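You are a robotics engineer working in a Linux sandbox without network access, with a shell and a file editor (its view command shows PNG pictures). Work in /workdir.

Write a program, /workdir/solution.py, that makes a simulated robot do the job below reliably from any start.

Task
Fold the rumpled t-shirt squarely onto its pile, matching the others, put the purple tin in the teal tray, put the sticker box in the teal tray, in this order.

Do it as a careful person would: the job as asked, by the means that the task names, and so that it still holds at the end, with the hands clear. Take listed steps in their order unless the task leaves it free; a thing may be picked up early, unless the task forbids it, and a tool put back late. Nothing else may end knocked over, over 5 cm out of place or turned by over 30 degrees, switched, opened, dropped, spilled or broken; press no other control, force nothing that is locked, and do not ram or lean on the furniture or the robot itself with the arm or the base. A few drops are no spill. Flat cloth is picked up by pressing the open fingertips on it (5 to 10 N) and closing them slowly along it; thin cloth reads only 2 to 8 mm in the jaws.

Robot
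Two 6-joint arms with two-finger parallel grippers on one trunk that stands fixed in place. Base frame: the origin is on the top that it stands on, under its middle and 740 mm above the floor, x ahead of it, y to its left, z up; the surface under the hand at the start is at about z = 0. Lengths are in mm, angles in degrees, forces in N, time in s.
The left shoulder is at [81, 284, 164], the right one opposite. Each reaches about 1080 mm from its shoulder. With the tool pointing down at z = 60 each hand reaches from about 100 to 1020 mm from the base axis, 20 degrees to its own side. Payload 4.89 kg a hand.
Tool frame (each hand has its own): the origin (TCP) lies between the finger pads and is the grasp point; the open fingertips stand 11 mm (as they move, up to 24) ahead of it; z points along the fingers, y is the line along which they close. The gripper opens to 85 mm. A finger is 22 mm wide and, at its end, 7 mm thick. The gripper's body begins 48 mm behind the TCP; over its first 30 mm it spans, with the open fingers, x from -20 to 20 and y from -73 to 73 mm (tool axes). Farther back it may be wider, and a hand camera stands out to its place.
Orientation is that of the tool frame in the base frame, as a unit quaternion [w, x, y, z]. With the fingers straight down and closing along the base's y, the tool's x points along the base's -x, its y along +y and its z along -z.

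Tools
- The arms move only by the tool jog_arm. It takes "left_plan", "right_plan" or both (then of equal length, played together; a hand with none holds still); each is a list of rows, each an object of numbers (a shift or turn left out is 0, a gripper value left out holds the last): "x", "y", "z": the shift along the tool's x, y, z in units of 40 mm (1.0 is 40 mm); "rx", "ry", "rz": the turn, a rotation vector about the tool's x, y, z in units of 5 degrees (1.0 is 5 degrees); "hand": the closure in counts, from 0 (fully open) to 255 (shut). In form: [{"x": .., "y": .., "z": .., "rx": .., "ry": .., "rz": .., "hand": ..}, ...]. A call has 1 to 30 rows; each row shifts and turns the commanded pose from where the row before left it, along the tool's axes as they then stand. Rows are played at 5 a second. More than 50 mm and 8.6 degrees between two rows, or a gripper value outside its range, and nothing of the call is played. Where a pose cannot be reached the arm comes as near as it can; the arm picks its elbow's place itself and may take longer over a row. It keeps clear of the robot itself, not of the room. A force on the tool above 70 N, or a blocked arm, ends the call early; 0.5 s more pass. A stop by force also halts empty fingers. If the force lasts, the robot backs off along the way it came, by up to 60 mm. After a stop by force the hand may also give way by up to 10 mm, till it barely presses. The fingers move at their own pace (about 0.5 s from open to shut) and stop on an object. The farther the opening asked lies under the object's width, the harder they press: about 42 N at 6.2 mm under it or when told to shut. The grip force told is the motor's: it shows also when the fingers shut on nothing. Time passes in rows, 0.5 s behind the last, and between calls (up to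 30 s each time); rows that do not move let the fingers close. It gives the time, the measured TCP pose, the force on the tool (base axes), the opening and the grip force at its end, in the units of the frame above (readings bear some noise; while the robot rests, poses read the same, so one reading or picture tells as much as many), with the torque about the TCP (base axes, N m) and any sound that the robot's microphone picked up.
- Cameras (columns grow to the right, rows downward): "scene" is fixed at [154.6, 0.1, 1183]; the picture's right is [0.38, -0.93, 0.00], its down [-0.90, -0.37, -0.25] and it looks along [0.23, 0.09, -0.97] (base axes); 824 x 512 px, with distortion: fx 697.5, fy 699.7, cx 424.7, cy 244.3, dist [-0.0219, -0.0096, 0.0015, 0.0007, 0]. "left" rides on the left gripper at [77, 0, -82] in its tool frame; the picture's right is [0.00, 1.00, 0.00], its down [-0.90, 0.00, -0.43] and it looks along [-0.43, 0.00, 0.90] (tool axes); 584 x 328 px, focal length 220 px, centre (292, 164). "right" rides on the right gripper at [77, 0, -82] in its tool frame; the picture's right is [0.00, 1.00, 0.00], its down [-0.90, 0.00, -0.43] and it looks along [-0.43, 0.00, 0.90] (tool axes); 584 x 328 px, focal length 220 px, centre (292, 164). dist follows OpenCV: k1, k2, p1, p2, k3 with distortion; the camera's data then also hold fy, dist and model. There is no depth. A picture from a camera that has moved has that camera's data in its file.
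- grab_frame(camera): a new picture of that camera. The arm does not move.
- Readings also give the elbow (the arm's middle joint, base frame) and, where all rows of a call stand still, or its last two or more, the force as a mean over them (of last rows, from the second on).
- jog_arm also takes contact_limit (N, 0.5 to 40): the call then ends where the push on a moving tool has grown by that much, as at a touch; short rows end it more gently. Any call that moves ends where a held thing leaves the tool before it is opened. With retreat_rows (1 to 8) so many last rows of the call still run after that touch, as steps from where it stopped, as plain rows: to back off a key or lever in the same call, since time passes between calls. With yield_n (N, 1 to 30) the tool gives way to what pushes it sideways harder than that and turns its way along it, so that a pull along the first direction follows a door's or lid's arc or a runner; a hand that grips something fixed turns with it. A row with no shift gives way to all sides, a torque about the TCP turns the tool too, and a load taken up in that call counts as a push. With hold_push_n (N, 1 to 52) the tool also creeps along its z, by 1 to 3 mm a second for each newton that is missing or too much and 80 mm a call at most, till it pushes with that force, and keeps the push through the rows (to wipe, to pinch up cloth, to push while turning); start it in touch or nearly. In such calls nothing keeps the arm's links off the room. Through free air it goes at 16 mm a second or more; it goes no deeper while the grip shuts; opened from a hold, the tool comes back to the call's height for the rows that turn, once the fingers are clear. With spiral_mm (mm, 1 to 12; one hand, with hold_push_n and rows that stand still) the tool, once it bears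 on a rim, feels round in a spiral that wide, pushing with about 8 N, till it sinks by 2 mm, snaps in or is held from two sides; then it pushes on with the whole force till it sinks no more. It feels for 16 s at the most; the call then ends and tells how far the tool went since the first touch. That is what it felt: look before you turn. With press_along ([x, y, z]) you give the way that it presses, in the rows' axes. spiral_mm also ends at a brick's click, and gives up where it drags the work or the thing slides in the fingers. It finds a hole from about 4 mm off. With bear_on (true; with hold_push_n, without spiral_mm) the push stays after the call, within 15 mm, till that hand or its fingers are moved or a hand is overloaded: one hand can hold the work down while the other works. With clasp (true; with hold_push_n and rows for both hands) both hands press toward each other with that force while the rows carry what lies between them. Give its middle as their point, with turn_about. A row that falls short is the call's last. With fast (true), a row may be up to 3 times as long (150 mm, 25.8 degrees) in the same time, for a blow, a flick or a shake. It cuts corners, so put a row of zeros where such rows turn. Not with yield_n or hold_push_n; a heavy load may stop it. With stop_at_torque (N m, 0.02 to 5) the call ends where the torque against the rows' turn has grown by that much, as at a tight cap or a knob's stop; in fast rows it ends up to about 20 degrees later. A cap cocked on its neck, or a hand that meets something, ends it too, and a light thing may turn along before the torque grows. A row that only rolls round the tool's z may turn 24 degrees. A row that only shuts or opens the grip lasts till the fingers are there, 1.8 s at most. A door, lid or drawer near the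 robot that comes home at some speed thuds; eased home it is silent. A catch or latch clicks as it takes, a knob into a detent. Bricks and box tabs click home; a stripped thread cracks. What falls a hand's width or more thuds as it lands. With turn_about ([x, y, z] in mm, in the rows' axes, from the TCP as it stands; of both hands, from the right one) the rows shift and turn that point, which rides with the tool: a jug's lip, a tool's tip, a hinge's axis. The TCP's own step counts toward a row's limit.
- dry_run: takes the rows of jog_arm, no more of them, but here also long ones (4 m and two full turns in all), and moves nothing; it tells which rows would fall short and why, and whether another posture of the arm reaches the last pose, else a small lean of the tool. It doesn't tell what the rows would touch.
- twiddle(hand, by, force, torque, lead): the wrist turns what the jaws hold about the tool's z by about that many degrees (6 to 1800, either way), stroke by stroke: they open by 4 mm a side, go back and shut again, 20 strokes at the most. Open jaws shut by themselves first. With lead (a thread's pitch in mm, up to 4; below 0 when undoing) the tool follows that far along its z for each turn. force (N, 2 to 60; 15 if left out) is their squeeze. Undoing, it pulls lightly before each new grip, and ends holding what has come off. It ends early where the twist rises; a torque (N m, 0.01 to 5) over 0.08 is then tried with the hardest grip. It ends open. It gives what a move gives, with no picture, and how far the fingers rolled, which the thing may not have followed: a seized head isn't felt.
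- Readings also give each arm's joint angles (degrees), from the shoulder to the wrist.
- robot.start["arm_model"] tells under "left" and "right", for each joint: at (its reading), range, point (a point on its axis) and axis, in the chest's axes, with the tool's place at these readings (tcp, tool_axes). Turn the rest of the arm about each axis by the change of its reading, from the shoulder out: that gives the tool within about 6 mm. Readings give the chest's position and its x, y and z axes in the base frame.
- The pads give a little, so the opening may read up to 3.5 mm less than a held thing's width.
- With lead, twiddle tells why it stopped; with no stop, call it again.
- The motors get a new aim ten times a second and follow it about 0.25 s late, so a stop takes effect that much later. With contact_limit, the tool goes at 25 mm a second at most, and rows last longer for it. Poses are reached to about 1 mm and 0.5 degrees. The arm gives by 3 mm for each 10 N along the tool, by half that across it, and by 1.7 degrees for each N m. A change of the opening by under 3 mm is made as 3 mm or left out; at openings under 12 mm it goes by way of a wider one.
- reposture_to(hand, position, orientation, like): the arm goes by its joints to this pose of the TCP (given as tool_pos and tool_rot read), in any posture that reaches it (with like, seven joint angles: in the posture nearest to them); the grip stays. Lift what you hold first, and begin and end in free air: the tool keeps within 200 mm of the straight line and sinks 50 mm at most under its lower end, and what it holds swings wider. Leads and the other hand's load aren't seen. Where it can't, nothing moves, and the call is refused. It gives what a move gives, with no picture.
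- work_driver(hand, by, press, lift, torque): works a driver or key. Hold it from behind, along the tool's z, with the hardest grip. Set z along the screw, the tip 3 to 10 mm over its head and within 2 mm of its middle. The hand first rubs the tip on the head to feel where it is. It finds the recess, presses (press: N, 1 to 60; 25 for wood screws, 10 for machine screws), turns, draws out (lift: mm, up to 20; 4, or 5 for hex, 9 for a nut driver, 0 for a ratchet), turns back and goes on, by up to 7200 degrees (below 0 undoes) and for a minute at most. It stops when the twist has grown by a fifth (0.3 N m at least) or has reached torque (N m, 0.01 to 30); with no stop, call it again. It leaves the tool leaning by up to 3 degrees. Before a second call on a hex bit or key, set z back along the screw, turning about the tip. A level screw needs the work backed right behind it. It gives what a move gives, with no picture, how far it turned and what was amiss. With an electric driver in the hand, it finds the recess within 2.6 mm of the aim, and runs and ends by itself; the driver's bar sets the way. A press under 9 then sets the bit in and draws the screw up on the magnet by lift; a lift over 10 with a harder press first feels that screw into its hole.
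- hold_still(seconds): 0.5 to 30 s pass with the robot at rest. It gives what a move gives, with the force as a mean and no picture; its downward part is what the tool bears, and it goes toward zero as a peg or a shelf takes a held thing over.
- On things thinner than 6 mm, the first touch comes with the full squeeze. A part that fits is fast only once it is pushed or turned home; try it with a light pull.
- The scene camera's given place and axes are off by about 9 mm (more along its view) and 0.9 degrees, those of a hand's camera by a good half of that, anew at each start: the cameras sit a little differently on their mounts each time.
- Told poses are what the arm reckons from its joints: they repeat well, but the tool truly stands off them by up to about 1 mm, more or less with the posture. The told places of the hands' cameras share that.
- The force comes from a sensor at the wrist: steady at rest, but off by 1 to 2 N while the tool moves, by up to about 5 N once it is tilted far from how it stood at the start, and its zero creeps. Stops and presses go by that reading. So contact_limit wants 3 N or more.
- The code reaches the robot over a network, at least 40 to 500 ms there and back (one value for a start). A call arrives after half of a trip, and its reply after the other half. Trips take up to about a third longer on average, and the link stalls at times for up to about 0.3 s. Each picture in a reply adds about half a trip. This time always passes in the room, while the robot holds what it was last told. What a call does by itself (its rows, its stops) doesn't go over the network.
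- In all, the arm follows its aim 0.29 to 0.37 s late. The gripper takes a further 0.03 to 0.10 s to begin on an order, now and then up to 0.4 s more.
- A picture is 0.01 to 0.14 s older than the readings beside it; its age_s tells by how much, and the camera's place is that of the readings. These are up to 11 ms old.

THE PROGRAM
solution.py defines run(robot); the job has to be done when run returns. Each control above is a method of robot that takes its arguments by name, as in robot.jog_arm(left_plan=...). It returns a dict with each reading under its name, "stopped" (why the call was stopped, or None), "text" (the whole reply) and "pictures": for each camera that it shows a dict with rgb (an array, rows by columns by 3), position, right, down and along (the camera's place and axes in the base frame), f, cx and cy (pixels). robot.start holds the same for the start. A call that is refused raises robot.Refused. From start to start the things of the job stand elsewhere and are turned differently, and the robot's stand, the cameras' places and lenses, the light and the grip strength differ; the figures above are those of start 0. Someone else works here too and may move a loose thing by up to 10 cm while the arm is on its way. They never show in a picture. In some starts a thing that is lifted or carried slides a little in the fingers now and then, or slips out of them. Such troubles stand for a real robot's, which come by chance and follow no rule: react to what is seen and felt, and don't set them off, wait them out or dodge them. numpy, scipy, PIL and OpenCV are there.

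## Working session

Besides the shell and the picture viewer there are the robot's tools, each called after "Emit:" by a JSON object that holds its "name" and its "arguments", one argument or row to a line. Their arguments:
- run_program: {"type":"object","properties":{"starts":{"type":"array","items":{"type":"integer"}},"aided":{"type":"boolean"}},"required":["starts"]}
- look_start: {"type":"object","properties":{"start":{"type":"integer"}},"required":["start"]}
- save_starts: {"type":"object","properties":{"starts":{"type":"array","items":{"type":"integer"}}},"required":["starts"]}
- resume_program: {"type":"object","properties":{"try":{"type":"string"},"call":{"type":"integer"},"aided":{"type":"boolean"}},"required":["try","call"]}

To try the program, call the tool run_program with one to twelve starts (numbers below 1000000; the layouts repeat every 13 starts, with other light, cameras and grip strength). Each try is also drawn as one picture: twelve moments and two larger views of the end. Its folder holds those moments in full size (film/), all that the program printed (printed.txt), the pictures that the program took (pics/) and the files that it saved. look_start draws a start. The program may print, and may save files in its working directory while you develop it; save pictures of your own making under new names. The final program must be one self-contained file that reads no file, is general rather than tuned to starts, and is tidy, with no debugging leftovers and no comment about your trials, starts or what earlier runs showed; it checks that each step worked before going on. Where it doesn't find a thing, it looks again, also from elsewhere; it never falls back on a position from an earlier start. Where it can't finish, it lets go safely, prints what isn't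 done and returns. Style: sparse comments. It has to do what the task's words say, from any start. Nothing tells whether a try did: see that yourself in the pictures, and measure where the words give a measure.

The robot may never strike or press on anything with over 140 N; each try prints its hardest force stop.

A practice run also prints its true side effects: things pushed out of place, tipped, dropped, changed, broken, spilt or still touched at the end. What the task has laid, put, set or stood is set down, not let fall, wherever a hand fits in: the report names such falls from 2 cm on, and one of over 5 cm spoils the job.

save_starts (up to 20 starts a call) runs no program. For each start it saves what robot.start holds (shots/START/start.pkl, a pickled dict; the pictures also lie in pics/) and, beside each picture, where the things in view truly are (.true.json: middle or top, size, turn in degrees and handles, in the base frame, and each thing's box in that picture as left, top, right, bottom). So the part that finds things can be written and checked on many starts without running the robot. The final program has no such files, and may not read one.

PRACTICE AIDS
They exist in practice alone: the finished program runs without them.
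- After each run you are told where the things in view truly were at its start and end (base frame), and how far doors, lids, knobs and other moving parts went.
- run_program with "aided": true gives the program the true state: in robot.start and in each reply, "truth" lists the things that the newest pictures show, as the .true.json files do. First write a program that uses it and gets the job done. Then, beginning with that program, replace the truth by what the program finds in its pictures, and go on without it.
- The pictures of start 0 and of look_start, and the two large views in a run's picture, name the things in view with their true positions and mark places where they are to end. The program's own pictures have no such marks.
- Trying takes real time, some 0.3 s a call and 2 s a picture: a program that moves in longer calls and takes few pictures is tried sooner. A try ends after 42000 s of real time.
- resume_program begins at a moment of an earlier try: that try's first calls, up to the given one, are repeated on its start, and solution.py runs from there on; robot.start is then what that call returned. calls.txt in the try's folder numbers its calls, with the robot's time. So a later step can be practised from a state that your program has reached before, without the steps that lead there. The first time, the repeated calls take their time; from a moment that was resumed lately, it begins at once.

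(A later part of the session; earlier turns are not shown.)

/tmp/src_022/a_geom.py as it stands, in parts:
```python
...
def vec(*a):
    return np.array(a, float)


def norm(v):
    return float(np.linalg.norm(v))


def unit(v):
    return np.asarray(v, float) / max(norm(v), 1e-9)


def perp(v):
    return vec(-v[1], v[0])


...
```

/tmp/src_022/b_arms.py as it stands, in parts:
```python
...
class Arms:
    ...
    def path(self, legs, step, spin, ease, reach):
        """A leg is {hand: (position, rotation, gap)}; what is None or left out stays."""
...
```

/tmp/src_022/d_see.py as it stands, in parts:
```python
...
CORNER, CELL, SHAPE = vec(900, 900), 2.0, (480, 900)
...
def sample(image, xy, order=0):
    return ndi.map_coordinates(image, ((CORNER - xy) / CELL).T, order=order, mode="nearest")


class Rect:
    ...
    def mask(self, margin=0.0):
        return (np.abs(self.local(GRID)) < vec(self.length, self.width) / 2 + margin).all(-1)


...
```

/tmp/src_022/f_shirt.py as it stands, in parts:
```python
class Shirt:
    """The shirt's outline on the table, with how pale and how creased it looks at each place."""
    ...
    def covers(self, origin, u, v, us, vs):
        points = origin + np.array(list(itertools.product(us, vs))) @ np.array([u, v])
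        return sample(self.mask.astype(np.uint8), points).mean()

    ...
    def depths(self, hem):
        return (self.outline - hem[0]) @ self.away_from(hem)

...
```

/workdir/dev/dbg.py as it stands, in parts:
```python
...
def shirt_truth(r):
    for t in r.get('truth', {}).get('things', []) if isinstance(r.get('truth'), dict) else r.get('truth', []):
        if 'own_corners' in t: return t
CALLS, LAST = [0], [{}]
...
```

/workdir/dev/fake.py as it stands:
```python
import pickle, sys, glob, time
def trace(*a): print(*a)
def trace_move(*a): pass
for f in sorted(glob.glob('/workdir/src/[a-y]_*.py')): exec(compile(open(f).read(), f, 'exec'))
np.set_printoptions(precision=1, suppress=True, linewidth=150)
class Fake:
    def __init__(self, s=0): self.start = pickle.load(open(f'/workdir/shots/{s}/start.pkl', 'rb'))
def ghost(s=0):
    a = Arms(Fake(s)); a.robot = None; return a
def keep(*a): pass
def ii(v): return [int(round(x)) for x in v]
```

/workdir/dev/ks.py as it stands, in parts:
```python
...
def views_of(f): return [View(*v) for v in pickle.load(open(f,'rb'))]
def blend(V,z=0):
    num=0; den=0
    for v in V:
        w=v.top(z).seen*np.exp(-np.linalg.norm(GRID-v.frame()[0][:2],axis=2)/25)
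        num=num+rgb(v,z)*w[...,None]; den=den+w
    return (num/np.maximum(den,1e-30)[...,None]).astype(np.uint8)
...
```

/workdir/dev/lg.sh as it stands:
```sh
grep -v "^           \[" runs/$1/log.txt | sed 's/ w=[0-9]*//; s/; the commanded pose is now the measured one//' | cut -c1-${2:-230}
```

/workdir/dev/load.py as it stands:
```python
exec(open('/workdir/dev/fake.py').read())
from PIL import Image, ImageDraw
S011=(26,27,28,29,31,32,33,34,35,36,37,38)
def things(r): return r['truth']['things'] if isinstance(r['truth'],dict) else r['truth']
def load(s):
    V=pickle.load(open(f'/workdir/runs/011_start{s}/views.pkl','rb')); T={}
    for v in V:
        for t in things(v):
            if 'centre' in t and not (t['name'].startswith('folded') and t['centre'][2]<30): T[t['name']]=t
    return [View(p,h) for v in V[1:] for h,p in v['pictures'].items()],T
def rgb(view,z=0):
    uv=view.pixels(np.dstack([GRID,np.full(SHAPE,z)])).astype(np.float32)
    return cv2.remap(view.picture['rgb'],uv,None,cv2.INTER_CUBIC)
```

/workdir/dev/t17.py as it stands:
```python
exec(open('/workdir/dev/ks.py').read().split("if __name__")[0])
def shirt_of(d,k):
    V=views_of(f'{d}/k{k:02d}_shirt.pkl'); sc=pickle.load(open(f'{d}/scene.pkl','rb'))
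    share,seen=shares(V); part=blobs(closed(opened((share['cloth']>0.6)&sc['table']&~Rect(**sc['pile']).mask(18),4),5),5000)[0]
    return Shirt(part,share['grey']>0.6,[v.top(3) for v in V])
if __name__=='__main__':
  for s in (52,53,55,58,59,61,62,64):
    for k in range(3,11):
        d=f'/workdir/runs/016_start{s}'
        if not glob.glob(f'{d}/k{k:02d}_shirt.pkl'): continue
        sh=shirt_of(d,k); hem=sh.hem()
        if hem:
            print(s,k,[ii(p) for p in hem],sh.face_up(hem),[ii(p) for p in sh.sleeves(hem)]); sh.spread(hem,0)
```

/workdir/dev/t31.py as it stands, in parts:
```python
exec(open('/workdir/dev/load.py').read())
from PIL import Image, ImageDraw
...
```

```bash
cd /workdir; grep -h "out of reach" runs/022_start*/log.txt | sed 's/.*\[\(["'"'"']\)/\1/' | cut -c1-700; echo; grep -h "hold_push_n" runs/022_start*/log.txt | sed 's/ w=[0-9]*//' | cut -c1-190 | head -70
```

```text
'left hand out of reach, approached as far as the arm can: row 5 (row 5: the arm would meet the other arm; short by 27.0 mm and 0.0 degrees)']
"left hand out of reach, approached as far as the arm can: row 1 (row 1: the arm would meet the robot's body; short by 21.0 mm and 1.0 degrees)"]
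"left hand out of reach, approached as far as the arm can: row 1 (row 1: the arm would meet the robot's body; short by 9.0 mm and 0.0 degrees)"]

    #51 t=96.1 n=6 {'hold_push_n': 7} | l [508, 72, 28] e=[1, 0, -6] F=[-0.7, -1.9, 6.9] g=4.8/5.0  
    #68 t=133.4 n=6 {'hold_push_n': 7} | l [182, 38, 28] e=[-1, 2, -5] F=[-0.3, 0.6, 7.0] g=5.2/7.9 | r [527, 20, 29] e=[0, 0, -4] F=[0.3, -0.3, 7.4] g=5.2/4.8  
    #90 t=179.6 n=6 {'hold_push_n': 7} | l [249, 167, 26] e=[0, -1, -7] F=[-1.2, 0.2, 9.1] g=4.0/3.7 | r [520, 166, 27] e=[-1, 0, -6] F=[-1.1, -1.0, 9.3] g=4.8/5.6  
    #111 t=228.4 n=6 {'hold_push_n': 7} | l [214, 188, 26] e=[-1, 0, -7] F=[0.1, -2.5, 5.6] g=3.2/3.8 | r [526, 286, 27] e=[0, -1, -6] F=[-0.4, -0.3, 7.0] g=3.2/5.2  
    #133 t=273.7 n=6 {'hold_push_n': 7} | r [228, -105, 27] e=[-1, 1, -6] F=[-0.5, 2.1, 7.4] g=2.4/29.8 | l [566, -154, 26] e=[0, 1, -7] F=[-1.1, 1.3, 6.8] g=2.8/5.0  
    #152 t=306.4 n=6 {'hold_push_n': 7} | l [206, 104, 28] e=[-2, -1, -8] F=[1.6, 0.3, 5.9] g=1.6/29.5 | r [210, -35, 29] e=[-1, 0, -7] F=[1.0, 0.0, 5.0] g=2.0/29.9  
    #174 t=350.9 n=8 {'hold_push_n': 7} | l [413, 128, 33] e=[0, -2, -9] F=[-2.6, 0.2, 7.5] g=7.6/14.0 | r [429, -11, 34] e=[1, -1, -8] F=[2.1, 1.4, 7.3] g=7.2/13.9  
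    #196 t=400.8 n=6 {'hold_push_n': 7} | r [342, -223, 86] e=[0, -2, -9] F=[-0.5, -0.4, 7.1] g=2.4/8.3  
    #214 t=442.7 n=6 {'hold_push_n': 7} | r [433, -38, 28] e=[-1, 0, -4] F=[0.4, 1.8, 7.1] g=3.6/5.4  
    #231 t=480.2 n=6 {'hold_push_n': 7} | l [584, 120, 26] e=[0, 0, -7] F=[0.0, 0.5, 6.8] g=2.8/4.5 | r [194, 37, 27] e=[0, 1, -6] F=[1.2, -0.3, 6.4] g=4.4/4.6  
    #255 t=531.9 n=6 {'hold_push_n': 7} | l [321, 141, 26] e=[0, 0, -7] F=[-1.2, 0.6, 5.8] g=2.0/29.6 | r [176, -140, 27] e=[1, 0, -6] F=[0.1, 0.2, 4.2] g=4.4/6.3  
    #276 t=584.1 n=6 {'hold_push_n': 7} | l [626, 132, 26] e=[0, 0, -7] F=[-2.1, -0.1, 7.4] g=3.2/7.7 | r [595, -121, 27] e=[0, 0, -6] F=[-1.1, -0.3, 7.0] g=4.8/6.5  
    #297 t=636.4 n=6 {'hold_push_n': 7} | l [559, -80, 26] e=[-1, 0, -7] F=[-1.5, -1.6, 7.9] g=4.0/8.4 | r [289, -89, 27] e=[-1, 0, -6] F=[1.8, 0.4, 6.3] g=3.6/6.2  
    #318 t=685.2 n=6 {'hold_push_n': 7} | l [218, 179, 26] e=[-1, 0, -6] F=[0.2, -2.1, 6.6] g=3.2/5.0 | r [543, 243, 29] e=[1, -2, -4] F=[-0.5, -0.6, 7.1] g=6.0/6.2  
    #337 t=722.7 n=6 {'hold_push_n': 7} | r [228, -109, 27] e=[-1, 1, -6] F=[1.4, 0.6, 6.4] g=2.8/7.4 | l [562, -130, 26] e=[0, 1, -7] F=[-0.3, 1.2, 7.3] g=3.6/5.3  
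    #359 t=762.5 n=6 {'hold_push_n': 7} | l [211, 95, 28] e=[0, 1, -8] F=[-0.4, -1.3, 6.0] g=2.8/8.1 | r [217, -51, 29] e=[0, 0, -7] F=[1.9, 0.4, 6.5] g=1.6/29.8  
    #381 t=807.9 n=8 {'hold_push_n': 7} | l [418, 116, 33] e=[1, -2, -9] F=[-0.2, 1.1, 7.2] g=7.2/10.8 | r [433, -27, 34] e=[0, -1, -7] F=[-0.1, -0.7, 7.8] g=7.6/12.8  
    #51 t=90.9 n=6 {'hold_push_n': 7} | l [528, 37, 26] e=[0, 0, -6] F=[0.3, 0.5, 6.5] g=3.5/6.5  
    #68 t=126.8 n=6 {'hold_push_n': 7} | l [189, 43, 28] e=[0, -2, -5] F=[-1.7, 0.4, 7.9] g=4.7/28.3 | r [604, -2, 26] e=[-1, 1, -7] F=[0.6, -0.4, 6.9] g=4.7/7.1  
    #89 t=170.0 n=6 {'hold_push_n': 7} | l [547, 203, 26] e=[0, -1, -7] F=[0.1, -0.1, 6.7] g=2.7/6.6 | r [272, 205, 26] e=[1, 1, -7] F=[-0.1, -0.3, 7.6] g=3.1/4.0  
    #110 t=212.3 n=6 {'hold_push_n': 7} | l [238, 194, 26] e=[-1, 0, -7] F=[0.7, 0.1, 7.2] g=1.2/28.0 | r [566, 213, 28] e=[1, 0, -5] F=[0.9, -0.3, 6.4] g=3.5/27.8  
    #128 t=246.8 n=6 {'hold_push_n': 7} | l [648, 90, 27] e=[1, 0, -6] F=[-1.0, 0.7, 6.9] g=3.9/6.9  
    #146 t=286.0 n=6 {'hold_push_n': 7} | l [584, 6, 29] e=[1, -1, -4] F=[1.0, 0.2, 6.4] g=3.9/7.4  
    #163 t=322.4 n=6 {'hold_push_n': 7} | l [174, 53, 28] e=[-1, 0, -5] F=[-1.3, -1.5, 7.8] g=3.9/5.5 | r [504, -73, 27] e=[0, -1, -6] F=[0.3, -0.6, 6.9] g=3.9/8.6  
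    #186 t=368.8 n=6 {'hold_push_n': 7} | l [341, 243, 26] e=[0, 1, -7] F=[0.3, 0.1, 4.4] g=3.5/7.8 | r [625, -87, 26] e=[0, 0, -7] F=[1.0, -0.1, 6.5] g=3.9/8.6  
    #208 t=414.6 n=6 {'hold_push_n': 7} | l [282, 207, 26] e=[-1, -1, -7] F=[0.2, -0.1, 2.8] g=2.7/12.4 | r [556, 204, 26] e=[-1, -1, -7] F=[0.7, -0.8, 6.7] g=3.1/5.5  
    #229 t=460.8 n=6 {'hold_push_n': 7} | l [238, 175, 26] e=[0, 1, -7] F=[1.0, 0.6, 10.7] g=3.5/4.7 | r [247, -102, 26] e=[1, 0, -6] F=[1.6, 1.0, 5.8] g=4.3/8.9  
    #249 t=497.4 n=6 {'hold_push_n': 7} | l [236, 191, 26] e=[-1, 1, -7] F=[0.5, -1.6, 8.6] g=2.0/27.0 | r [563, 206, 27] e=[0, -1, -6] F=[1.3, -0.7, 6.6] g=4.3/27.5  
    #271 t=535.7 n=6 {'hold_push_n': 7} | r [230, -110, 26] e=[-1, 1, -7] F=[1.7, 0.1, 7.9] g=3.1/4.6 | l [568, -172, 27] e=[0, 1, -6] F=[-0.9, 1.1, 7.5] g=3.1/3.7  
    #293 t=573.1 n=6 {'hold_push_n': 7} | l [225, 102, 28] e=[0, -1, -8] F=[1.0, -0.6, 7.1] g=4.3/4.4 | r [230, -43, 28] e=[1, 0, -8] F=[3.0, 0.1, 7.2] g=3.5/3.8  
    #315 t=614.8 n=8 {'hold_push_n': 7} | l [427, 118, 32] e=[0, -3, -10] F=[1.6, -1.1, 8.0] g=6.6/14.3 | r [439, -28, 34] e=[0, -1, -7] F=[1.5, 1.4, 7.8] g=7.0/9.6  
    #337 t=654.8 n=6 {'hold_push_n': 7} | r [361, -224, 86] e=[0, 0, -7] F=[0.9, -0.1, 6.6] g=1.6/27.8  
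    #348 t=677.0 n=6 {'hold_push_n': 7} | r [302, -246, 82] e=[-1, -1, -11] F=[0.8, 0.1, 0.3] g=0.0/20.0  
    #351 t=683.0 n=6 {'hold_push_n': 9} | r [302, -244, 80] e=[0, 0, -13] F=[0.9, -0.1, -0.3] g=0.0/23.2  
    #364 t=710.3 n=6 {'hold_push_n': 7} | r [415, -70, 27] e=[1, 0, -6] F=[0.2, -0.8, 7.7] g=4.3/7.9  
    #382 t=749.3 n=6 {'hold_push_n': 7} | l [557, 26, 26] e=[0, -1, -7] F=[0.4, -2.4, 7.3] g=3.5/7.3  
    #399 t=784.8 n=6 {'hold_push_n': 7} | l [625, 60, 26] e=[0, 1, -7] F=[-1.5, 0.6, 8.7] g=3.5/4.3 | r [188, 29, 28] e=[0, 0, -5] F=[0.1, 2.2, 7.6] g=4.3/28.1  
    #422 t=834.5 n=6 {'hold_push_n': 7} | l [328, 205, 27] e=[0, -1, -6] F=[0.8, -0.8, 2.0] g=3.5/9.4 | r [651, -86, 28] e=[0, 1, -5] F=[0.7, 0.0, 5.7] g=4.3/27.5  
    #442 t=876.8 n=6 {'hold_push_n': 7} | l [576, 197, 26] e=[0, 0, -7] F=[-2.2, 0.5, 8.2] g=2.7/7.1 | r [300, 218, 26] e=[-1, -1, -7] F=[1.1, -0.3, 7.1] g=3.5/27.6  
    #462 t=924.7 n=6 {'hold_push_n': 7} | l [501, 244, 30] e=[0, 0, -4] F=[-0.4, -0.4, 7.2] g=4.3/8.1 | r [457, -97, 29] e=[-2, 0, -4] F=[0.6, 0.3, 6.9] g=4.3/28.0  
    #51 t=79.5 n=6 {'hold_push_n': 7} | l [494, 139, 28] e=[1, 0, -5] F=[1.4, -0.5, 7.7] g=5.2/5.4  
    #68 t=112.4 n=6 {'hold_push_n': 7} | l [184, 64, 28] e=[0, 2, -4] F=[0.0, -1.8, 6.3] g=5.7/4.7 | r [530, 55, 29] e=[1, 0, -4] F=[-1.3, -0.4, 7.0] g=3.1/26.5  
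    #90 t=147.9 n=6 {'hold_push_n': 7} | l [314, 218, 27] e=[0, 1, -6] F=[-0.2, -0.2, 3.3] g=2.3/26.4 | r [596, -97, 30] e=[-1, 0, -3] F=[-0.7, 0.3, 7.7] g=4.4/26.4  
    #113 t=188.3 n=6 {'hold_push_n': 7} | l [535, 180, 26] e=[0, -1, -7] F=[-0.3, -2.2, 7.2] g=4.4/4.5 | r [190, -95, 28] e=[0, -1, -5] F=[1.6, -0.2, 6.2] g=4.4/5.3  
    #135 t=230.3 n=6 {'hold_push_n': 7} | l [272, 215, 26] e=[-2, 1, -6] F=[1.6, -0.3, 3.7] g=4.0/4.7 | r [544, 217, 27] e=[1, -1, -6] F=[0.4, 0.1, 5.9] g=3.6/7.1  
    #156 t=271.5 n=6 {'hold_push_n': 7} | l [232, 211, 26] e=[1, 1, -7] F=[-0.3, -1.1, 4.2] g=2.1/26.8 | r [562, 278, 27] e=[0, 0, -6] F=[0.6, 0.7, 5.7] g=2.1/26.9  
    #178 t=306.6 n=6 {'hold_push_n': 7} | r [224, -83, 27] e=[-1, 1, -6] F=[-0.5, -0.1, 6.5] g=2.7/7.4 | l [551, -134, 26] e=[-1, -2, -7] F=[-0.9, -0.7, 7.2] g=3.6/4.3  
    #197 t=336.6 n=6 {'hold_push_n': 7} | l [216, 130, 28] e=[1, 2, -8] F=[0.0, -1.1, 6.2] g=2.1/27.1 | r [215, -14, 28] e=[0, -1, -8] F=[1.8, 0.2, 6.8] g=4.0/5.8  
    #219 t=374.0 n=8 {'hold_push_n': 7} | l [427, 125, 32] e=[0, -3, -9] F=[0.7, -1.0, 7.5] g=8.4/11.6 | r [424, -13, 34] e=[-1, -1, -7] F=[1.9, 1.9, 7.0] g=8.0/9.5  
    #51 t=77.3 n=6 {'hold_push_n': 7} | l [532, 80, 26] e=[1, 0, -7] F=[0.3, 1.0, 7.1] g=2.7/3.3  
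    #68 t=113.8 n=6 {'hold_push_n': 7} | l [591, 152, 28] e=[1, 0, -5] F=[-0.3, 0.5, 7.2] g=1.9/15.1 | r [197, 68, 28] e=[0, 0, -5] F=[0.6, 1.2, 7.3] g=2.7/31.8  
    #92 t=158.0 n=6 {'hold_push_n': 7} | l [334, 242, 27] e=[1, 0, -6] F=[-1.0, -0.1, 6.9] g=2.7/2.8 | r [187, -44, 27] e=[1, 0, -6] F=[0.3, 1.5, 5.8] g=4.6/9.3  
    #114 t=205.4 n=6 {'hold_push_n': 7} | l [607, 175, 26] e=[0, 0, -7] F=[-1.5, -0.1, 7.5] g=2.7/7.6 | r [565, -51, 27] e=[0, -1, -6] F=[-1.2, 0.8, 7.1] g=2.7/9.9  
    #135 t=245.9 n=6 {'hold_push_n': 7} | l [290, -38, 28] e=[0, 0, -5] F=[0.3, 0.4, 5.9] g=3.4/7.9 | r [540, -46, 27] e=[0, -1, -6] F=[-1.1, 1.1, 7.4] g=3.0/9.6  
    #157 t=290.5 n=6 {'hold_push_n': 7} | l [235, 185, 26] e=[-1, 1, -7] F=[-1.0, -1.7, 8.9] g=2.3/8.2 | r [243, -76, 27] e=[-1, 0, -6] F=[1.4, 0.0, 5.2] g=3.0/14.9  
    #177 t=333.9 n=6 {'hold_push_n': 7} | l [556, -52, 26] e=[0, 0, -7] F=[-1.4, 0.3, 7.2] g=4.2/32.3 | r [283, -52, 26] e=[0, 0, -7] F=[1.0, 0.0, 5.7] g=3.4/5.7  
    #198 t=377.1 n=6 {'hold_push_n': 7} | l [229, 214, 26] e=[0, 2, -6] F=[1.1, -0.3, 5.9] g=2.7/7.0 | r [545, 230, 28] e=[0, -1, -5] F=[0.8, -0.2, 6.3] g=4.6/9.6  
    #217 t=413.1 n=6 {'hold_push_n': 7} | r [226, -81, 26] e=[-1, 1, -6] F=[1.4, 0.3, 7.1] g=1.9/31.7 | l [562, -138, 26] e=[0, 1, -6] F=[0.7, 1.1, 6.9] g=2.3/6.0  
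    #236 t=443.8 n=6 {'hold_push_n': 7} | l [218, 130, 28] e=[-1, -1, -8] F=[0.1, 1.6, 7.1] g=5.3/5.0 | r [221, -12, 28] e=[0, 0, -8] F=[1.5, -0.8, 6.6] g=4.2/5.7  
    #258 t=480.6 n=8 {'hold_push_n': 7} | l [420, 148, 33] e=[0, -3, -9] F=[0.9, -0.7, 8.6] g=6.8/15.7 | r [432, 0, 35] e=[0, -3, -6] F=[0.5, 0.9, 7.3] g=6.1/10.4  
    #51 t=72.8 n=6 {'hold_push_n': 7} | l [502, 108, 28] e=[1, -1, -5] F=[0.3, -0.8, 7.1] g=3.6/39.8  
    #68 t=102.6 n=6 {'hold_push_n': 7} | l [476, 88, 29] e=[0, -1, -4] F=[-0.7, -0.1, 6.3] g=4.0/8.3 | r [182, 43, 35] e=[-1, 0, 2] F=[-0.1, -0.6, 7.4] g=4.0/39.8  
    #92 t=146.4 n=6 {'hold_push_n': 7} | l [283, 123, 28] e=[0, 0, -5] F=[0.4, -0.5, 5.5] g=3.6/9.7 | r [604, -80, 31] e=[1, 1, -2] F=[1.3, 0.1, 7.1] g=6.5/17.2  
    #114 t=184.7 n=6 {'hold_push_n': 7} | l [502, 73, 26] e=[0, -1, -7] F=[-0.9, -0.1, 6.9] g=3.2/9.3 | r [640, -102, 28] e=[0, 1, -5] F=[0.6, 0.4, 6.5] g=3.6/7.6  
    #139 t=227.2 n=6 {'hold_push_n': 7} | l [562, 232, 26] e=[0, 0, -7] F=[0.1, -1.1, 7.6] g=4.3/9.8 | r [299, 227, 26] e=[1, 1, -7] F=[-0.7, -1.6, 7.4] g=3.6/10.5  
    #160 t=266.7 n=6 {'hold_push_n': 7} | l [232, 176, 26] e=[0, 0, -6] F=[-0.8, -0.3, 2.4] g=3.2/12.7 | r [231, -90, 27] e=[1, -1, -6] F=[0.7, -0.2, 2.7] g=3.6/14.1  
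    #181 t=302.3 n=6 {'hold_push_n': 7} | l [241, 201, 26] e=[1, -1, -7] F=[0.0, -0.5, 5.9] g=2.9/13.6 | r [546, 215, 28] e=[-1, 1, -5] F=[-0.5, -1.6, 7.4] g=4.0/11.3  
    #200 t=331.9 n=6 {'hold_push_n': 7} | r [232, -96, 26] e=[0, 0, -7] F=[0.1, -0.1, 6.6] g=2.3/14.3 | l [562, -118, 27] e=[-1, -1, -6] F=[-1.4, 0.9, 8.0] g=4.3/39.4  
    #219 t=360.5 n=6 {'hold_push_n': 7} | l [228, 112, 27] e=[0, 0, -9] F=[0.1, -0.2, 8.1] g=3.6/15.7 | r [220, -22, 28] e=[1, 0, -8] F=[2.1, -1.3, 6.9] g=2.9/10.8  
    #241 t=390.7 n=8 {'hold_push_n': 7} | l [427, 129, 32] e=[1, -3, -9] F=[-0.6, -0.3, 7.1] g=6.5/23.5 | r [438, -5, 33] e=[1, -2, -8] F=[0.8, -2.0, 8.6] g=5.9/22.0  
```

```bash
cd /workdir; python3 dev/ks.py 022 118,123,126,128 180
```

```text
(no output)
```

View /workdir/pics/v.png

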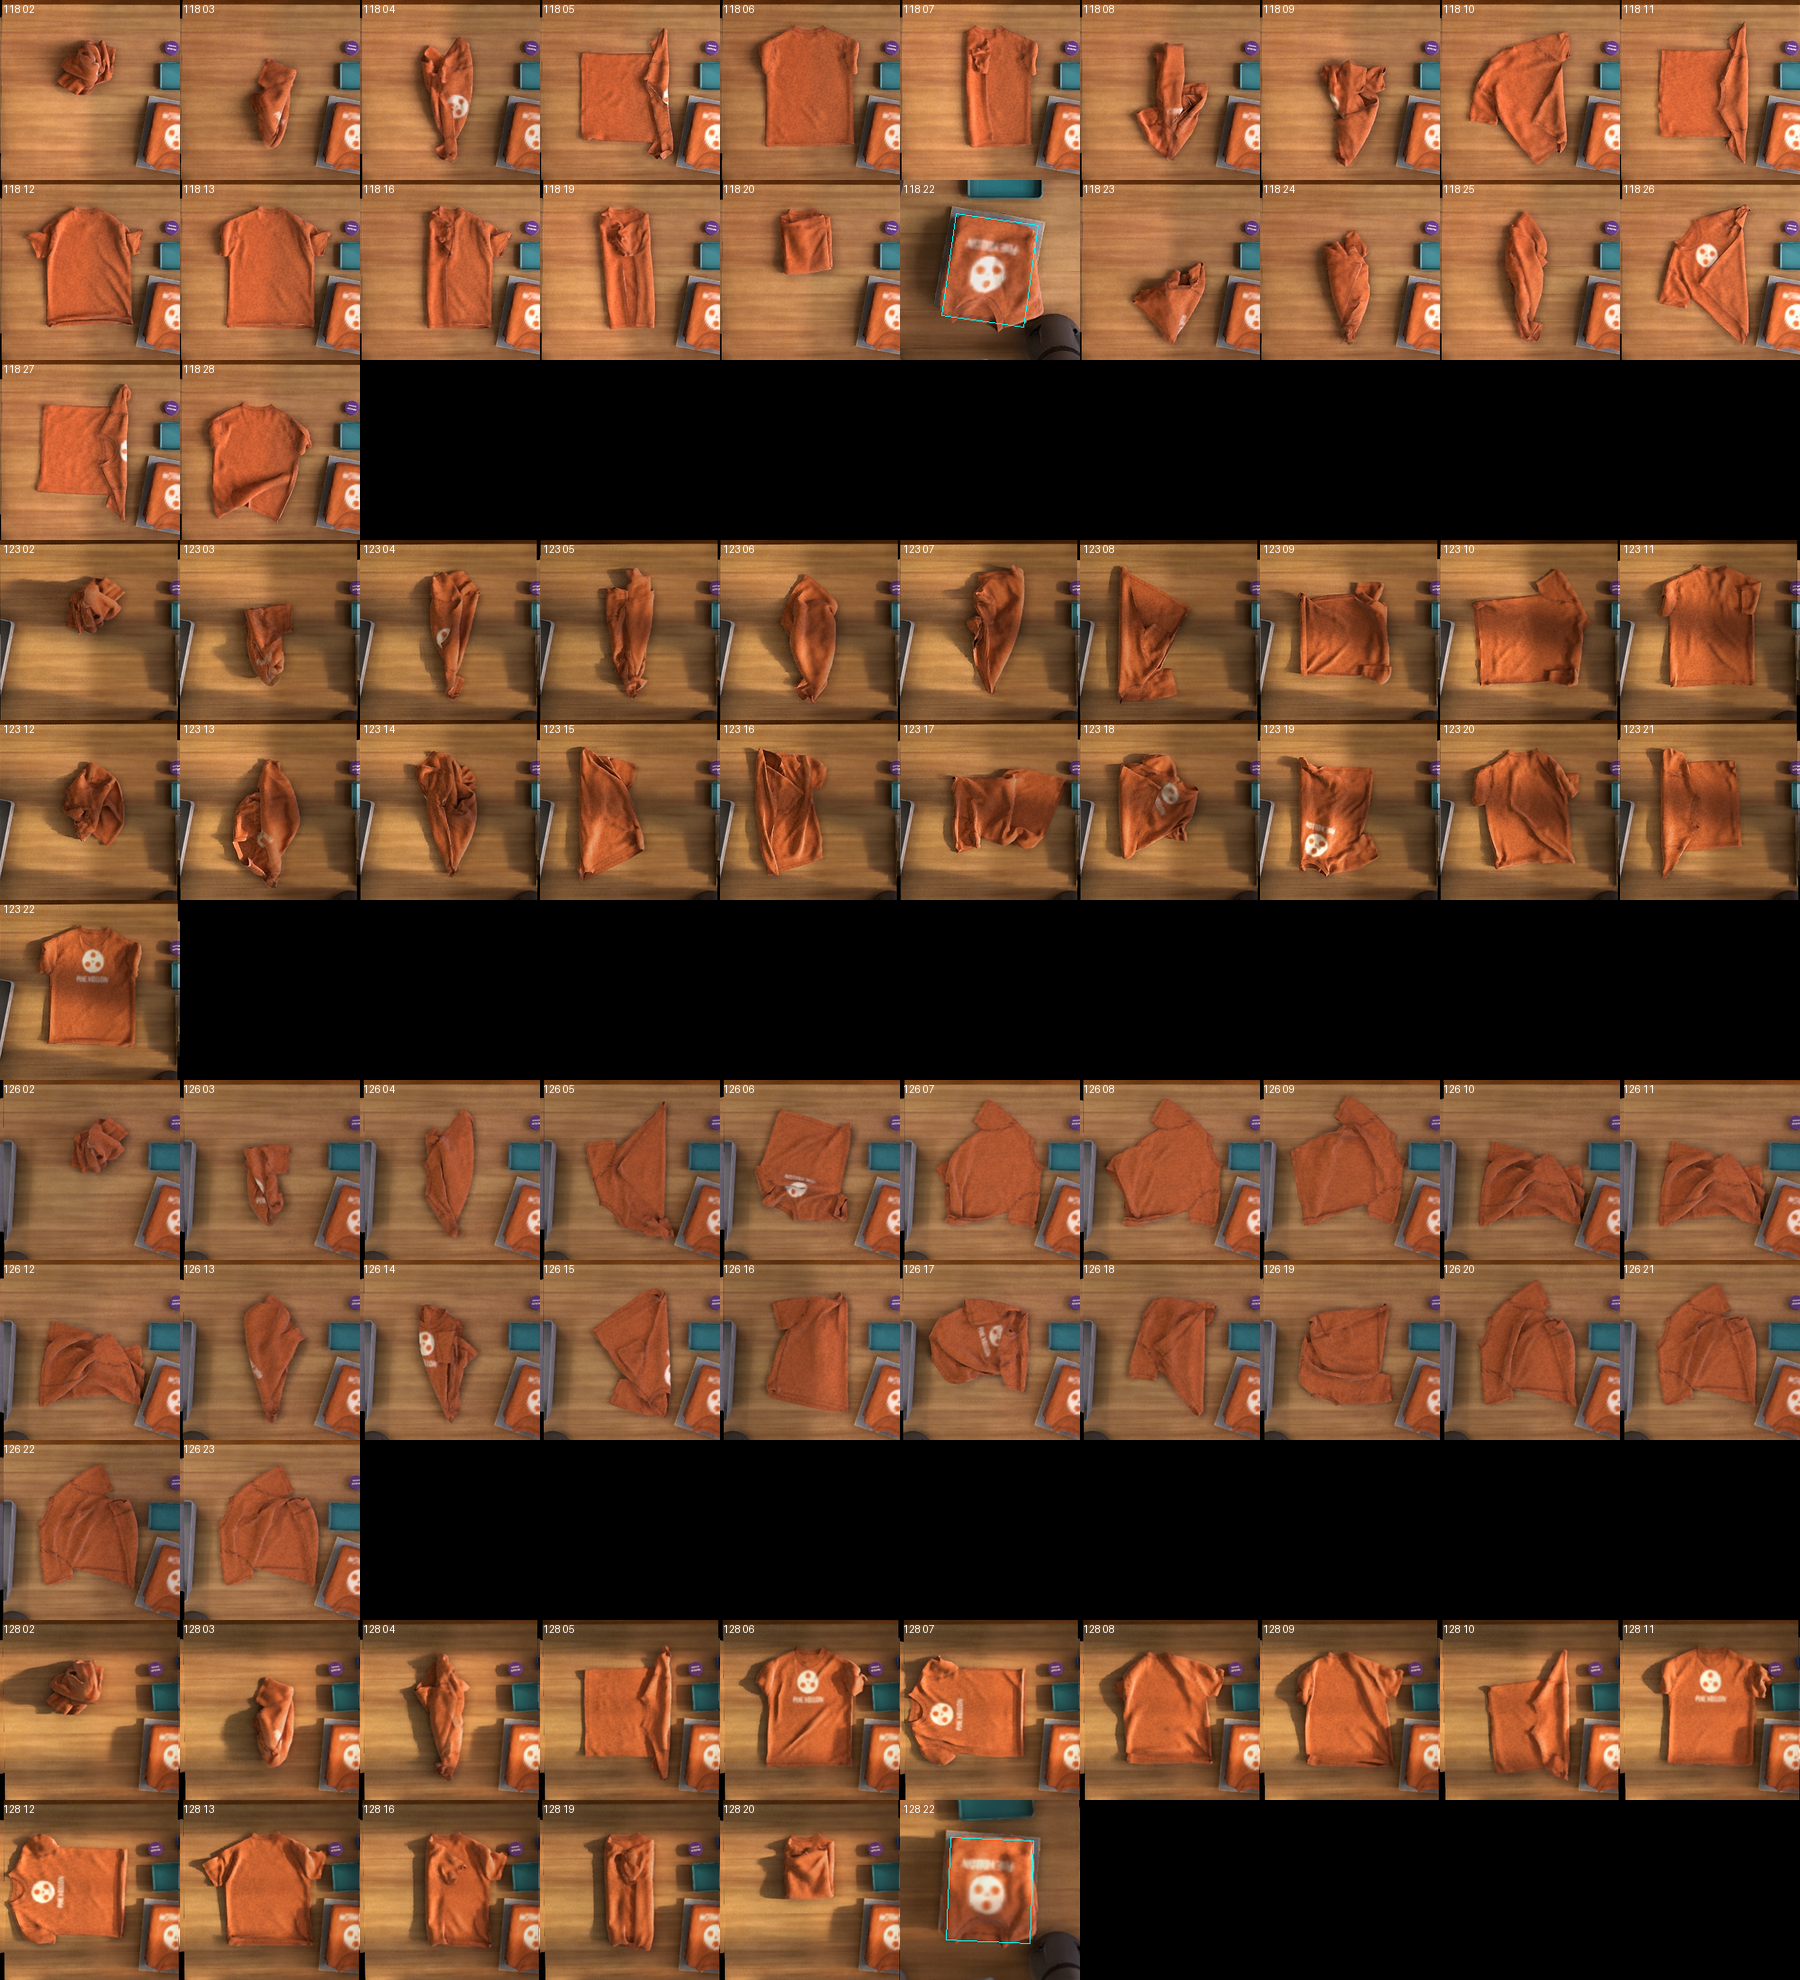

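```bash
cd /workdir; grep -c "dry refused" runs/022_start*/log.txt; grep -h "dry refused\|VETO" runs/022_start*/log.txt | cut -c1-200 | sort | uniq -c | sort -rn | head; sh dev/lg.sh 022_start126 200 | grep -B40 -m1 "TROUBLE" | grep -v "^cannot" | tail -8; sed -n '180,187p' runs/022_start126/calls.txt; ls -d runs/0{16,17,18,19,20,22}_start* | wc -l; ls runs/0{16,17,18,19,20,22}_start*/k*_shirt.pkl | wc -l
```

```text
runs/022_start117/log.txt:0
runs/022_start118/log.txt:0
runs/022_start119/log.txt:0
runs/022_start120/log.txt:0
runs/022_start121/log.txt:0
runs/022_start122/log.txt:0
runs/022_start123/log.txt:0
runs/022_start124/log.txt:0
runs/022_start125/log.txt:0
runs/022_start126/log.txt:0
runs/022_start127/log.txt:0
runs/022_start128/log.txt:0
    #176 t=369.2 n=3  | l [243, 296, 130] e=[-1, 0, -2] F=[-0.1, -0.1, -0.1] g=29.6/0.0 | r [238, -30, 131] e=[-1, -1, -2] F=[0.3, -0.4, -0.2] g=30.4/0.1  
    #178 t=370.6 n=1  | l [243, 296, 148] e=[-1, 0, -2] F=[-0.1, -0.2, -0.1] g=29.6/0.1 | r [238, -30, 147] e=[-1, -1, -3] F=[-0.3, -0.4, -0.6] g=30.4/0.3  
    #180 t=377.1 n=26  | l [450, 268, 438] e=[0, 3, -2] F=[0.1, 0.1, -0.4] g=85.2/0.0 | r [448, -24, 437] e=[-2, 1, -3] F=[-0.6, -0.5, -0.6] g=84.8/0.1  
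KEEP 10 shirt call 182 t 377.1 {'name': 'orange t-shirt', 'centre': [375.0, 111.0, 11.0], 'corners': [[241.0, -57.0, 20.0], [442.0, -53.0, 3.0], [535.0, 276.0, 13.0], [232.0, 323.0, 23.0]], 'top_z': 4
STAGE 8 laid area 86960.0 hem None up None L None
    #185 t=386.3 n=16  | l [248, 306, 101] e=[-1, 0, -2] F=[0.1, -0.1, 0.0] g=25.6/0.0 | r [512, 261, 99] e=[-2, 0, -4] F=[0.0, -0.8, -0.4] g=26.0/0.0  
    #186 t=387.4 n=2  | l [248, 306, 93] e=[-1, 0, 41] F=[0.5, -0.3, -0.1] g=25.6/0.0 | r [512, 261, 72] e=[-2, 0, 19] F=[-0.3, -0.8, 0.0] g=26.0/0.1  ["left hand out of reach, approached as far as th
TROUBLE a hand fell short
180 377.1 s jog_arm
181 377.3 s grab_frame
182 377.7 s grab_frame
183 382.0 s dry_run
184 382.2 s dry_run
185 386.3 s jog_arm
186 387.4 s jog_arm
187 387.6 s dry_run
46
506ls: cannot access 'runs/017_start*/k*_shirt.pkl': No such file or directory
```

```bash
cd /workdir; cat > dev/t32.py <<'EOF'
exec(open('/workdir/dev/t17.py').read().split("if __name__=='__main__':\n  for")[0])
import re, os
from multiprocessing import Pool
def job(arg):
    d,k,t,stage=arg
    try:
        sh=shirt_of(d,k); sc=pickle.load(open(f'{d}/scene.pkl','rb'))
        V=views_of(f'{d}/k{k:02d}_shirt.pkl'); r,c=((CORNER-vec(440,sc['middle']))/CELL).astype(int)
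        return dict(d=d,k=k,t=t,stage=stage,mask=np.packbits(sh.mask),pale=np.packbits(sh.pale),creased=np.packbits(sh.creased),im=blend(V)[r-160:r+160,c-160:c+160],rc=(r-160,c-160),middle=sc['middle'])
    except Exception as e: print(d,k,e)
args=[]
for d in sorted(glob.glob('/workdir/runs/0*_start*')):
    if int(d.split('/')[-1][:3])<16 or not os.path.exists(d+'/scene.pkl'): continue
    L=open(d+'/log.txt').read().split('\n')
    for i,l in enumerate(L):
        m=re.match(r'KEEP (\d+) shirt .*?(\{.*\})',l)
        if m and L[i+1].startswith('STAGE') and L[i+1].split()[2] in('laid','hemmed'): args.append((d,int(m[1]),eval(m[2]),L[i+1].split()[2]))
print(len(args))
with Pool(2) as p: R=[r for r in p.map(job,args) if r]
pickle.dump(R,open('/workdir/dev/looks.pkl','wb'))
EOF
time python3 dev/t32.py
cat > dev/t33.py <<'EOF'
exec(open('/workdir/dev/load.py').read())
from types import SimpleNamespace as NS
R=pickle.load(open('/workdir/dev/looks.pkl','rb'))
def unpack(b): return np.unpackbits(b)[:SHAPE[0]*SHAPE[1]].reshape(SHAPE)>0
def shirt(r):
    sh=Shirt(unpack(r['mask']),np.zeros(SHAPE,bool),[NS(trust=np.ones(SHAPE),tint=np.zeros((*SHAPE,2)),light=np.zeros(SHAPE))]); sh.pale=unpack(r['pale']); sh.creased=unpack(r['creased']); return sh
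def err(r,hem):
    a,b=np.array(r['t']['own_corners'])[:2,:2]
    return min(max(norm(hem[0]-a),norm(hem[1]-b)),max(norm(hem[0]-b),norm(hem[1]-a)))
def sheet(items,cols=8,size=225):
    W=Image.new('RGB',(size*cols,size*((len(items)+cols-1)//cols)))
    for i,(r,hem,txt) in enumerate(items):
        im=Image.fromarray(r['im']); D=ImageDraw.Draw(im); P=lambda p:tuple(((CORNER-np.array(p[:2]))/CELL-r['rc'])[::-1])
        if hem is not None: D.line([P(hem[0]),P(hem[1])],'cyan',2)
        for j,p in enumerate(r['t']['own_corners']): x,y=P(p); D.ellipse((x-4,y-4,x+4,y+4),fill='lime' if j<2 else 'blue')
        im=im.resize((size,size),Image.LANCZOS); ImageDraw.Draw(im).text((2,2),f"{r['d'].split('/')[-1].replace('start','')}:{r['k']} {r['stage']} {txt}"); W.paste(im,(i%cols*size,i//cols*size))
    W.save('/workdir/pics/v.png')
if __name__=='__main__':
    bad=[];miss=[];good=0
    for r in R:
        sh=shirt(r); hem=sh.hem()
        if hem is None:
            a,b=np.array(r['t']['own_corners'])[:2,:2]
            if norm(a-b)>235: miss.append((r,None,f'{norm(a-b):.0f}'))
        elif err(r,hem)>60: bad.append((r,hem,f'FP {norm(hem[0]-hem[1]):.0f}'))
        else: good+=1
    print(len(R),good,len(bad),len(miss)); sheet(bad+miss)
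EOF
python3 dev/t33.py
```

```text
216
216 151 14 28
real	2m4.806s
user	3m46.112s
sys	0m16.289s
```

View /workdir/pics/v.png

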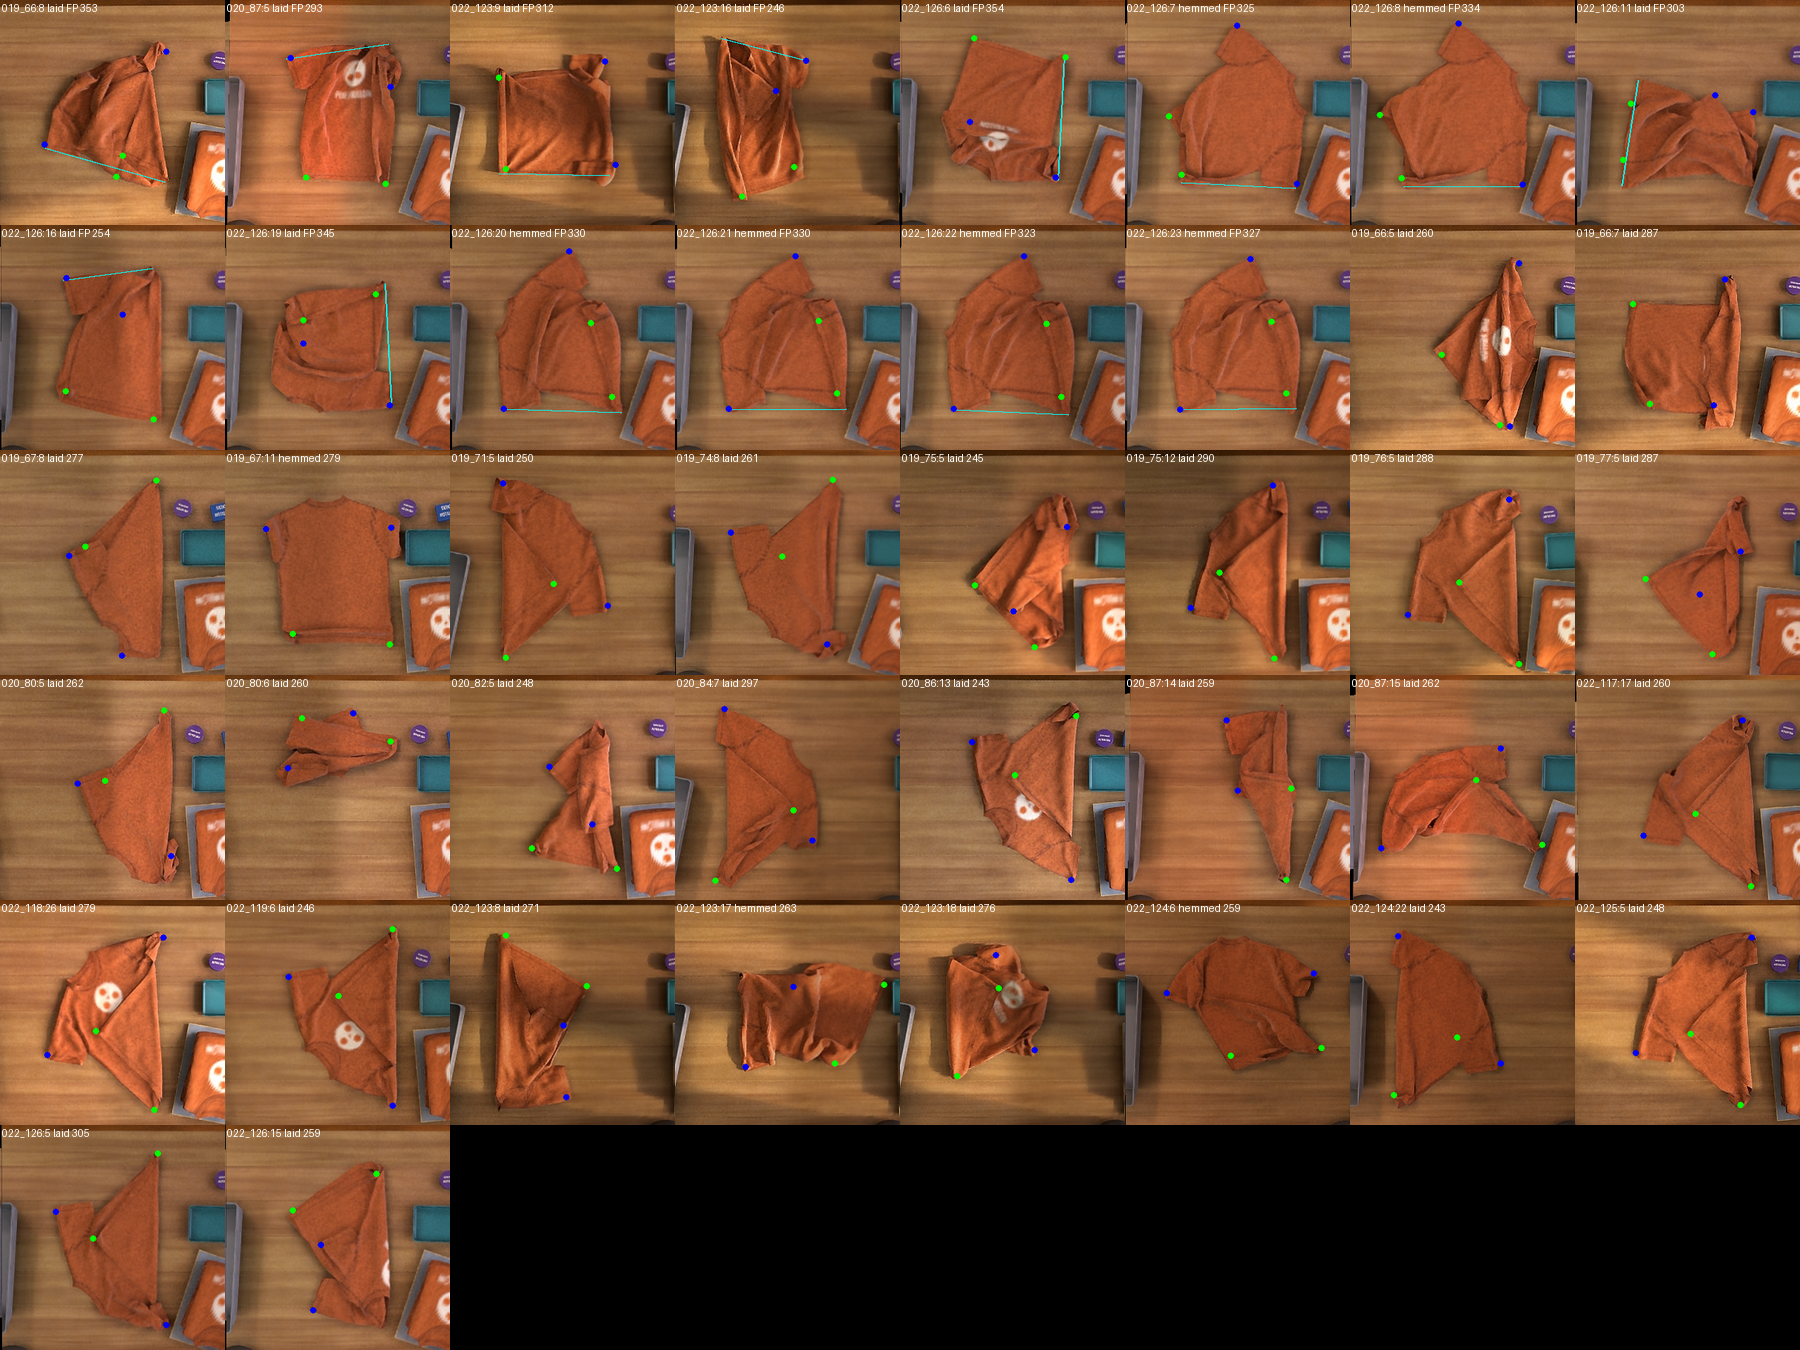

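```bash
cd /workdir; cat > dev/t34.py <<'EOF'
exec(open('/workdir/dev/t33.py').read().split("if __name__=='__main__':\n    bad")[0])
rows=[]
for r in R:
    sh=shirt(r); hem=sh.hem()
    if hem is None: continue
    p,q=hem; u=unit(q-p); v=-perp(u); size=norm(q-p)
    along=np.linspace(20,size-20,40)
    dep=[]
    for x in along:
        c=sample(sh.mask.astype(np.uint8),p+x*u+np.arange(-20,120,2.)[:,None]*v); dep.append(-20+2*np.argmax(c>0))
    deep=np.linspace(25,190,9); al=np.linspace(20,size-20,15)
    rows.append((err(r,hem)>60,r['d'][-12:],r['k'],r['stage'],round(size),int(max(dep)),int(np.abs(np.diff(dep)).max()),round(min(sh.covers(p,u,v,h,deep) for h in (al[:3],al,al[-3:])),2),round(max(sh.covers(p,u,v,al,(-24,)),*(sh.covers(p,u,v,(x,),deep) for x in (-32,size+32))),2),round(sh.depths(hem).max()),sh.area))
for x in sorted(rows,key=lambda x:(not x[0],-x[5]))[:40]: print(x)
T=np.array([x[4:] for x in rows if not x[0]]); print(np.percentile(T,[0,2,5,50,95,98,100],axis=0).round(2))
EOF
python3 dev/t34.py | sed 's/np.float64//g; s/np.True_/T/; s/np.False_/F/'
```

```text
(True, '022_start126', 22, 'hemmed', 323, 58, 30, (0.91), (0.0), 447, 118776.0)
(True, '022_start126', 20, 'hemmed', 330, 56, 32, (0.92), (0.0), 456, 116164.0)
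(True, '022_start126', 21, 'hemmed', 330, 56, 34, (0.93), (0.0), 439, 117420.0)
(True, '022_start126', 23, 'hemmed', 327, 54, 34, (0.93), (0.0), 430, 117464.0)
(True, '022_start126', 8, 'hemmed', 334, 52, 34, (0.95), (0.22), 463, 129300.0)
(True, '022_start126', 7, 'hemmed', 325, 48, 22, (0.97), (0.22), 456, 120996.0)
(True, '022_start126', 19, 'laid', 345, 40, 28, (0.98), (0.0), 336, 102576.0)
(True, '022_start126', 6, 'laid', 354, 24, 12, (1.0), (0.0), 339, 109428.0)
(True, '/019_start66', 8, 'laid', 353, 16, 6, (0.56), (0.07), 380, 90060.0)
(True, '022_start126', 16, 'laid', 254, 16, 4, (0.96), (0.0), 432, 108720.0)
(True, '/020_start87', 5, 'laid', 293, 10, 8, (0.81), (0.0), 395, 103496.0)
(True, '022_start123', 9, 'laid', 312, 4, 4, (1.0), (0.0), 346, 99872.0)
(True, '022_start123', 16, 'laid', 246, 4, 4, (0.89), (0.0), 438, 94956.0)
(True, '022_start126', 11, 'laid', 303, -4, 4, (0.52), (0.0), 373, 86900.0)
(False, '022_start123', 20, 'hemmed', 277, 12, 4, (1.0), (0.0), 426, 127160.0)
(False, '/019_start77', 10, 'hemmed', 302, 10, 4, (1.0), (0.0), 421, 134052.0)
(False, '022_start128', 7, 'hemmed', 314, 10, 16, (1.0), (0.0), 423, 133532.0)
(False, '/019_start66', 10, 'hemmed', 305, 8, 4, (1.0), (0.0), 428, 133472.0)
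(False, '/019_start66', 11, 'hemmed', 308, 8, 4, (1.0), (0.0), 424, 134008.0)
(False, '/019_start73', 7, 'hemmed', 308, 8, 2, (1.0), (0.0), 410, 126284.0)
(False, '/019_start77', 9, 'hemmed', 307, 8, 4, (1.0), (0.0), 420, 132580.0)
(False, '022_start128', 12, 'hemmed', 316, 8, 10, (1.0), (0.0), 423, 137392.0)
(False, '/019_start68', 7, 'hemmed', 308, 6, 4, (1.0), (0.0), 427, 140044.0)
(False, '/019_start71', 6, 'laid', 278, 6, 2, (1.0), (0.11), 391, 119652.0)
(False, '/019_start71', 9, 'hemmed', 293, 6, 4, (1.0), (0.11), 358, 113748.0)
(False, '/020_start78', 6, 'hemmed', 282, 6, 4, (1.0), (0.0), 433, 133984.0)
(False, '022_start117', 18, 'laid', 292, 6, 2, (1.0), (0.0), 422, 133448.0)
(False, '022_start123', 19, 'laid', 270, 6, 4, (1.0), (0.0), 395, 98752.0)
(False, '022_start124', 10, 'hemmed', 303, 6, 2, (1.0), (0.0), 438, 141944.0)
(False, '/019_start70', 6, 'hemmed', 294, 4, 4, (1.0), (0.0), 421, 130000.0)
(False, '/019_start73', 6, 'hemmed', 306, 4, 2, (1.0), (0.0), 420, 133088.0)
(False, '/019_start74', 12, 'hemmed', 305, 4, 4, (1.0), (0.0), 405, 126836.0)
(False, '/019_start76', 9, 'hemmed', 308, 4, 2, (1.0), (0.0), 382, 120936.0)
(False, '/019_start77', 7, 'hemmed', 312, 4, 2, (1.0), (0.0), 419, 128816.0)
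(False, '022_start118', 12, 'hemmed', 311, 4, 2, (1.0), (0.0), 428, 134992.0)
(False, '022_start118', 27, 'laid', 312, 4, 2, (1.0), (0.0), 332, 108844.0)
(False, '022_start120', 9, 'hemmed', 309, 4, 2, (1.0), (0.0), 387, 114012.0)
(False, '022_start120', 10, 'hemmed', 307, 4, 2, (1.0), (0.0), 433, 133740.0)
(False, '022_start123', 11, 'hemmed', 296, 4, 2, (1.0), (0.0), 440, 136088.0)
(False, '022_start124', 9, 'hemmed', 310, 4, 2, (1.0), (0.0), 428, 140968.0)
[[   265.     -12.       2.       0.9      0.     285.   89280. ]
 [   277.      -6.       2.       0.9      0.     300.   98752. ]
 [   284.      -4.       2.       1.       0.     308.  102136. ]
 [   308.       0.       2.       1.       0.     405.  126892. ]
 [   316.5      7.       4.       1.       0.1    436.5 141852. ]
 [   318.       8.      10.       1.       0.1    438.  145484. ]
 [   326.      12.      16.       1.       0.3    440.  147912. ]]
```

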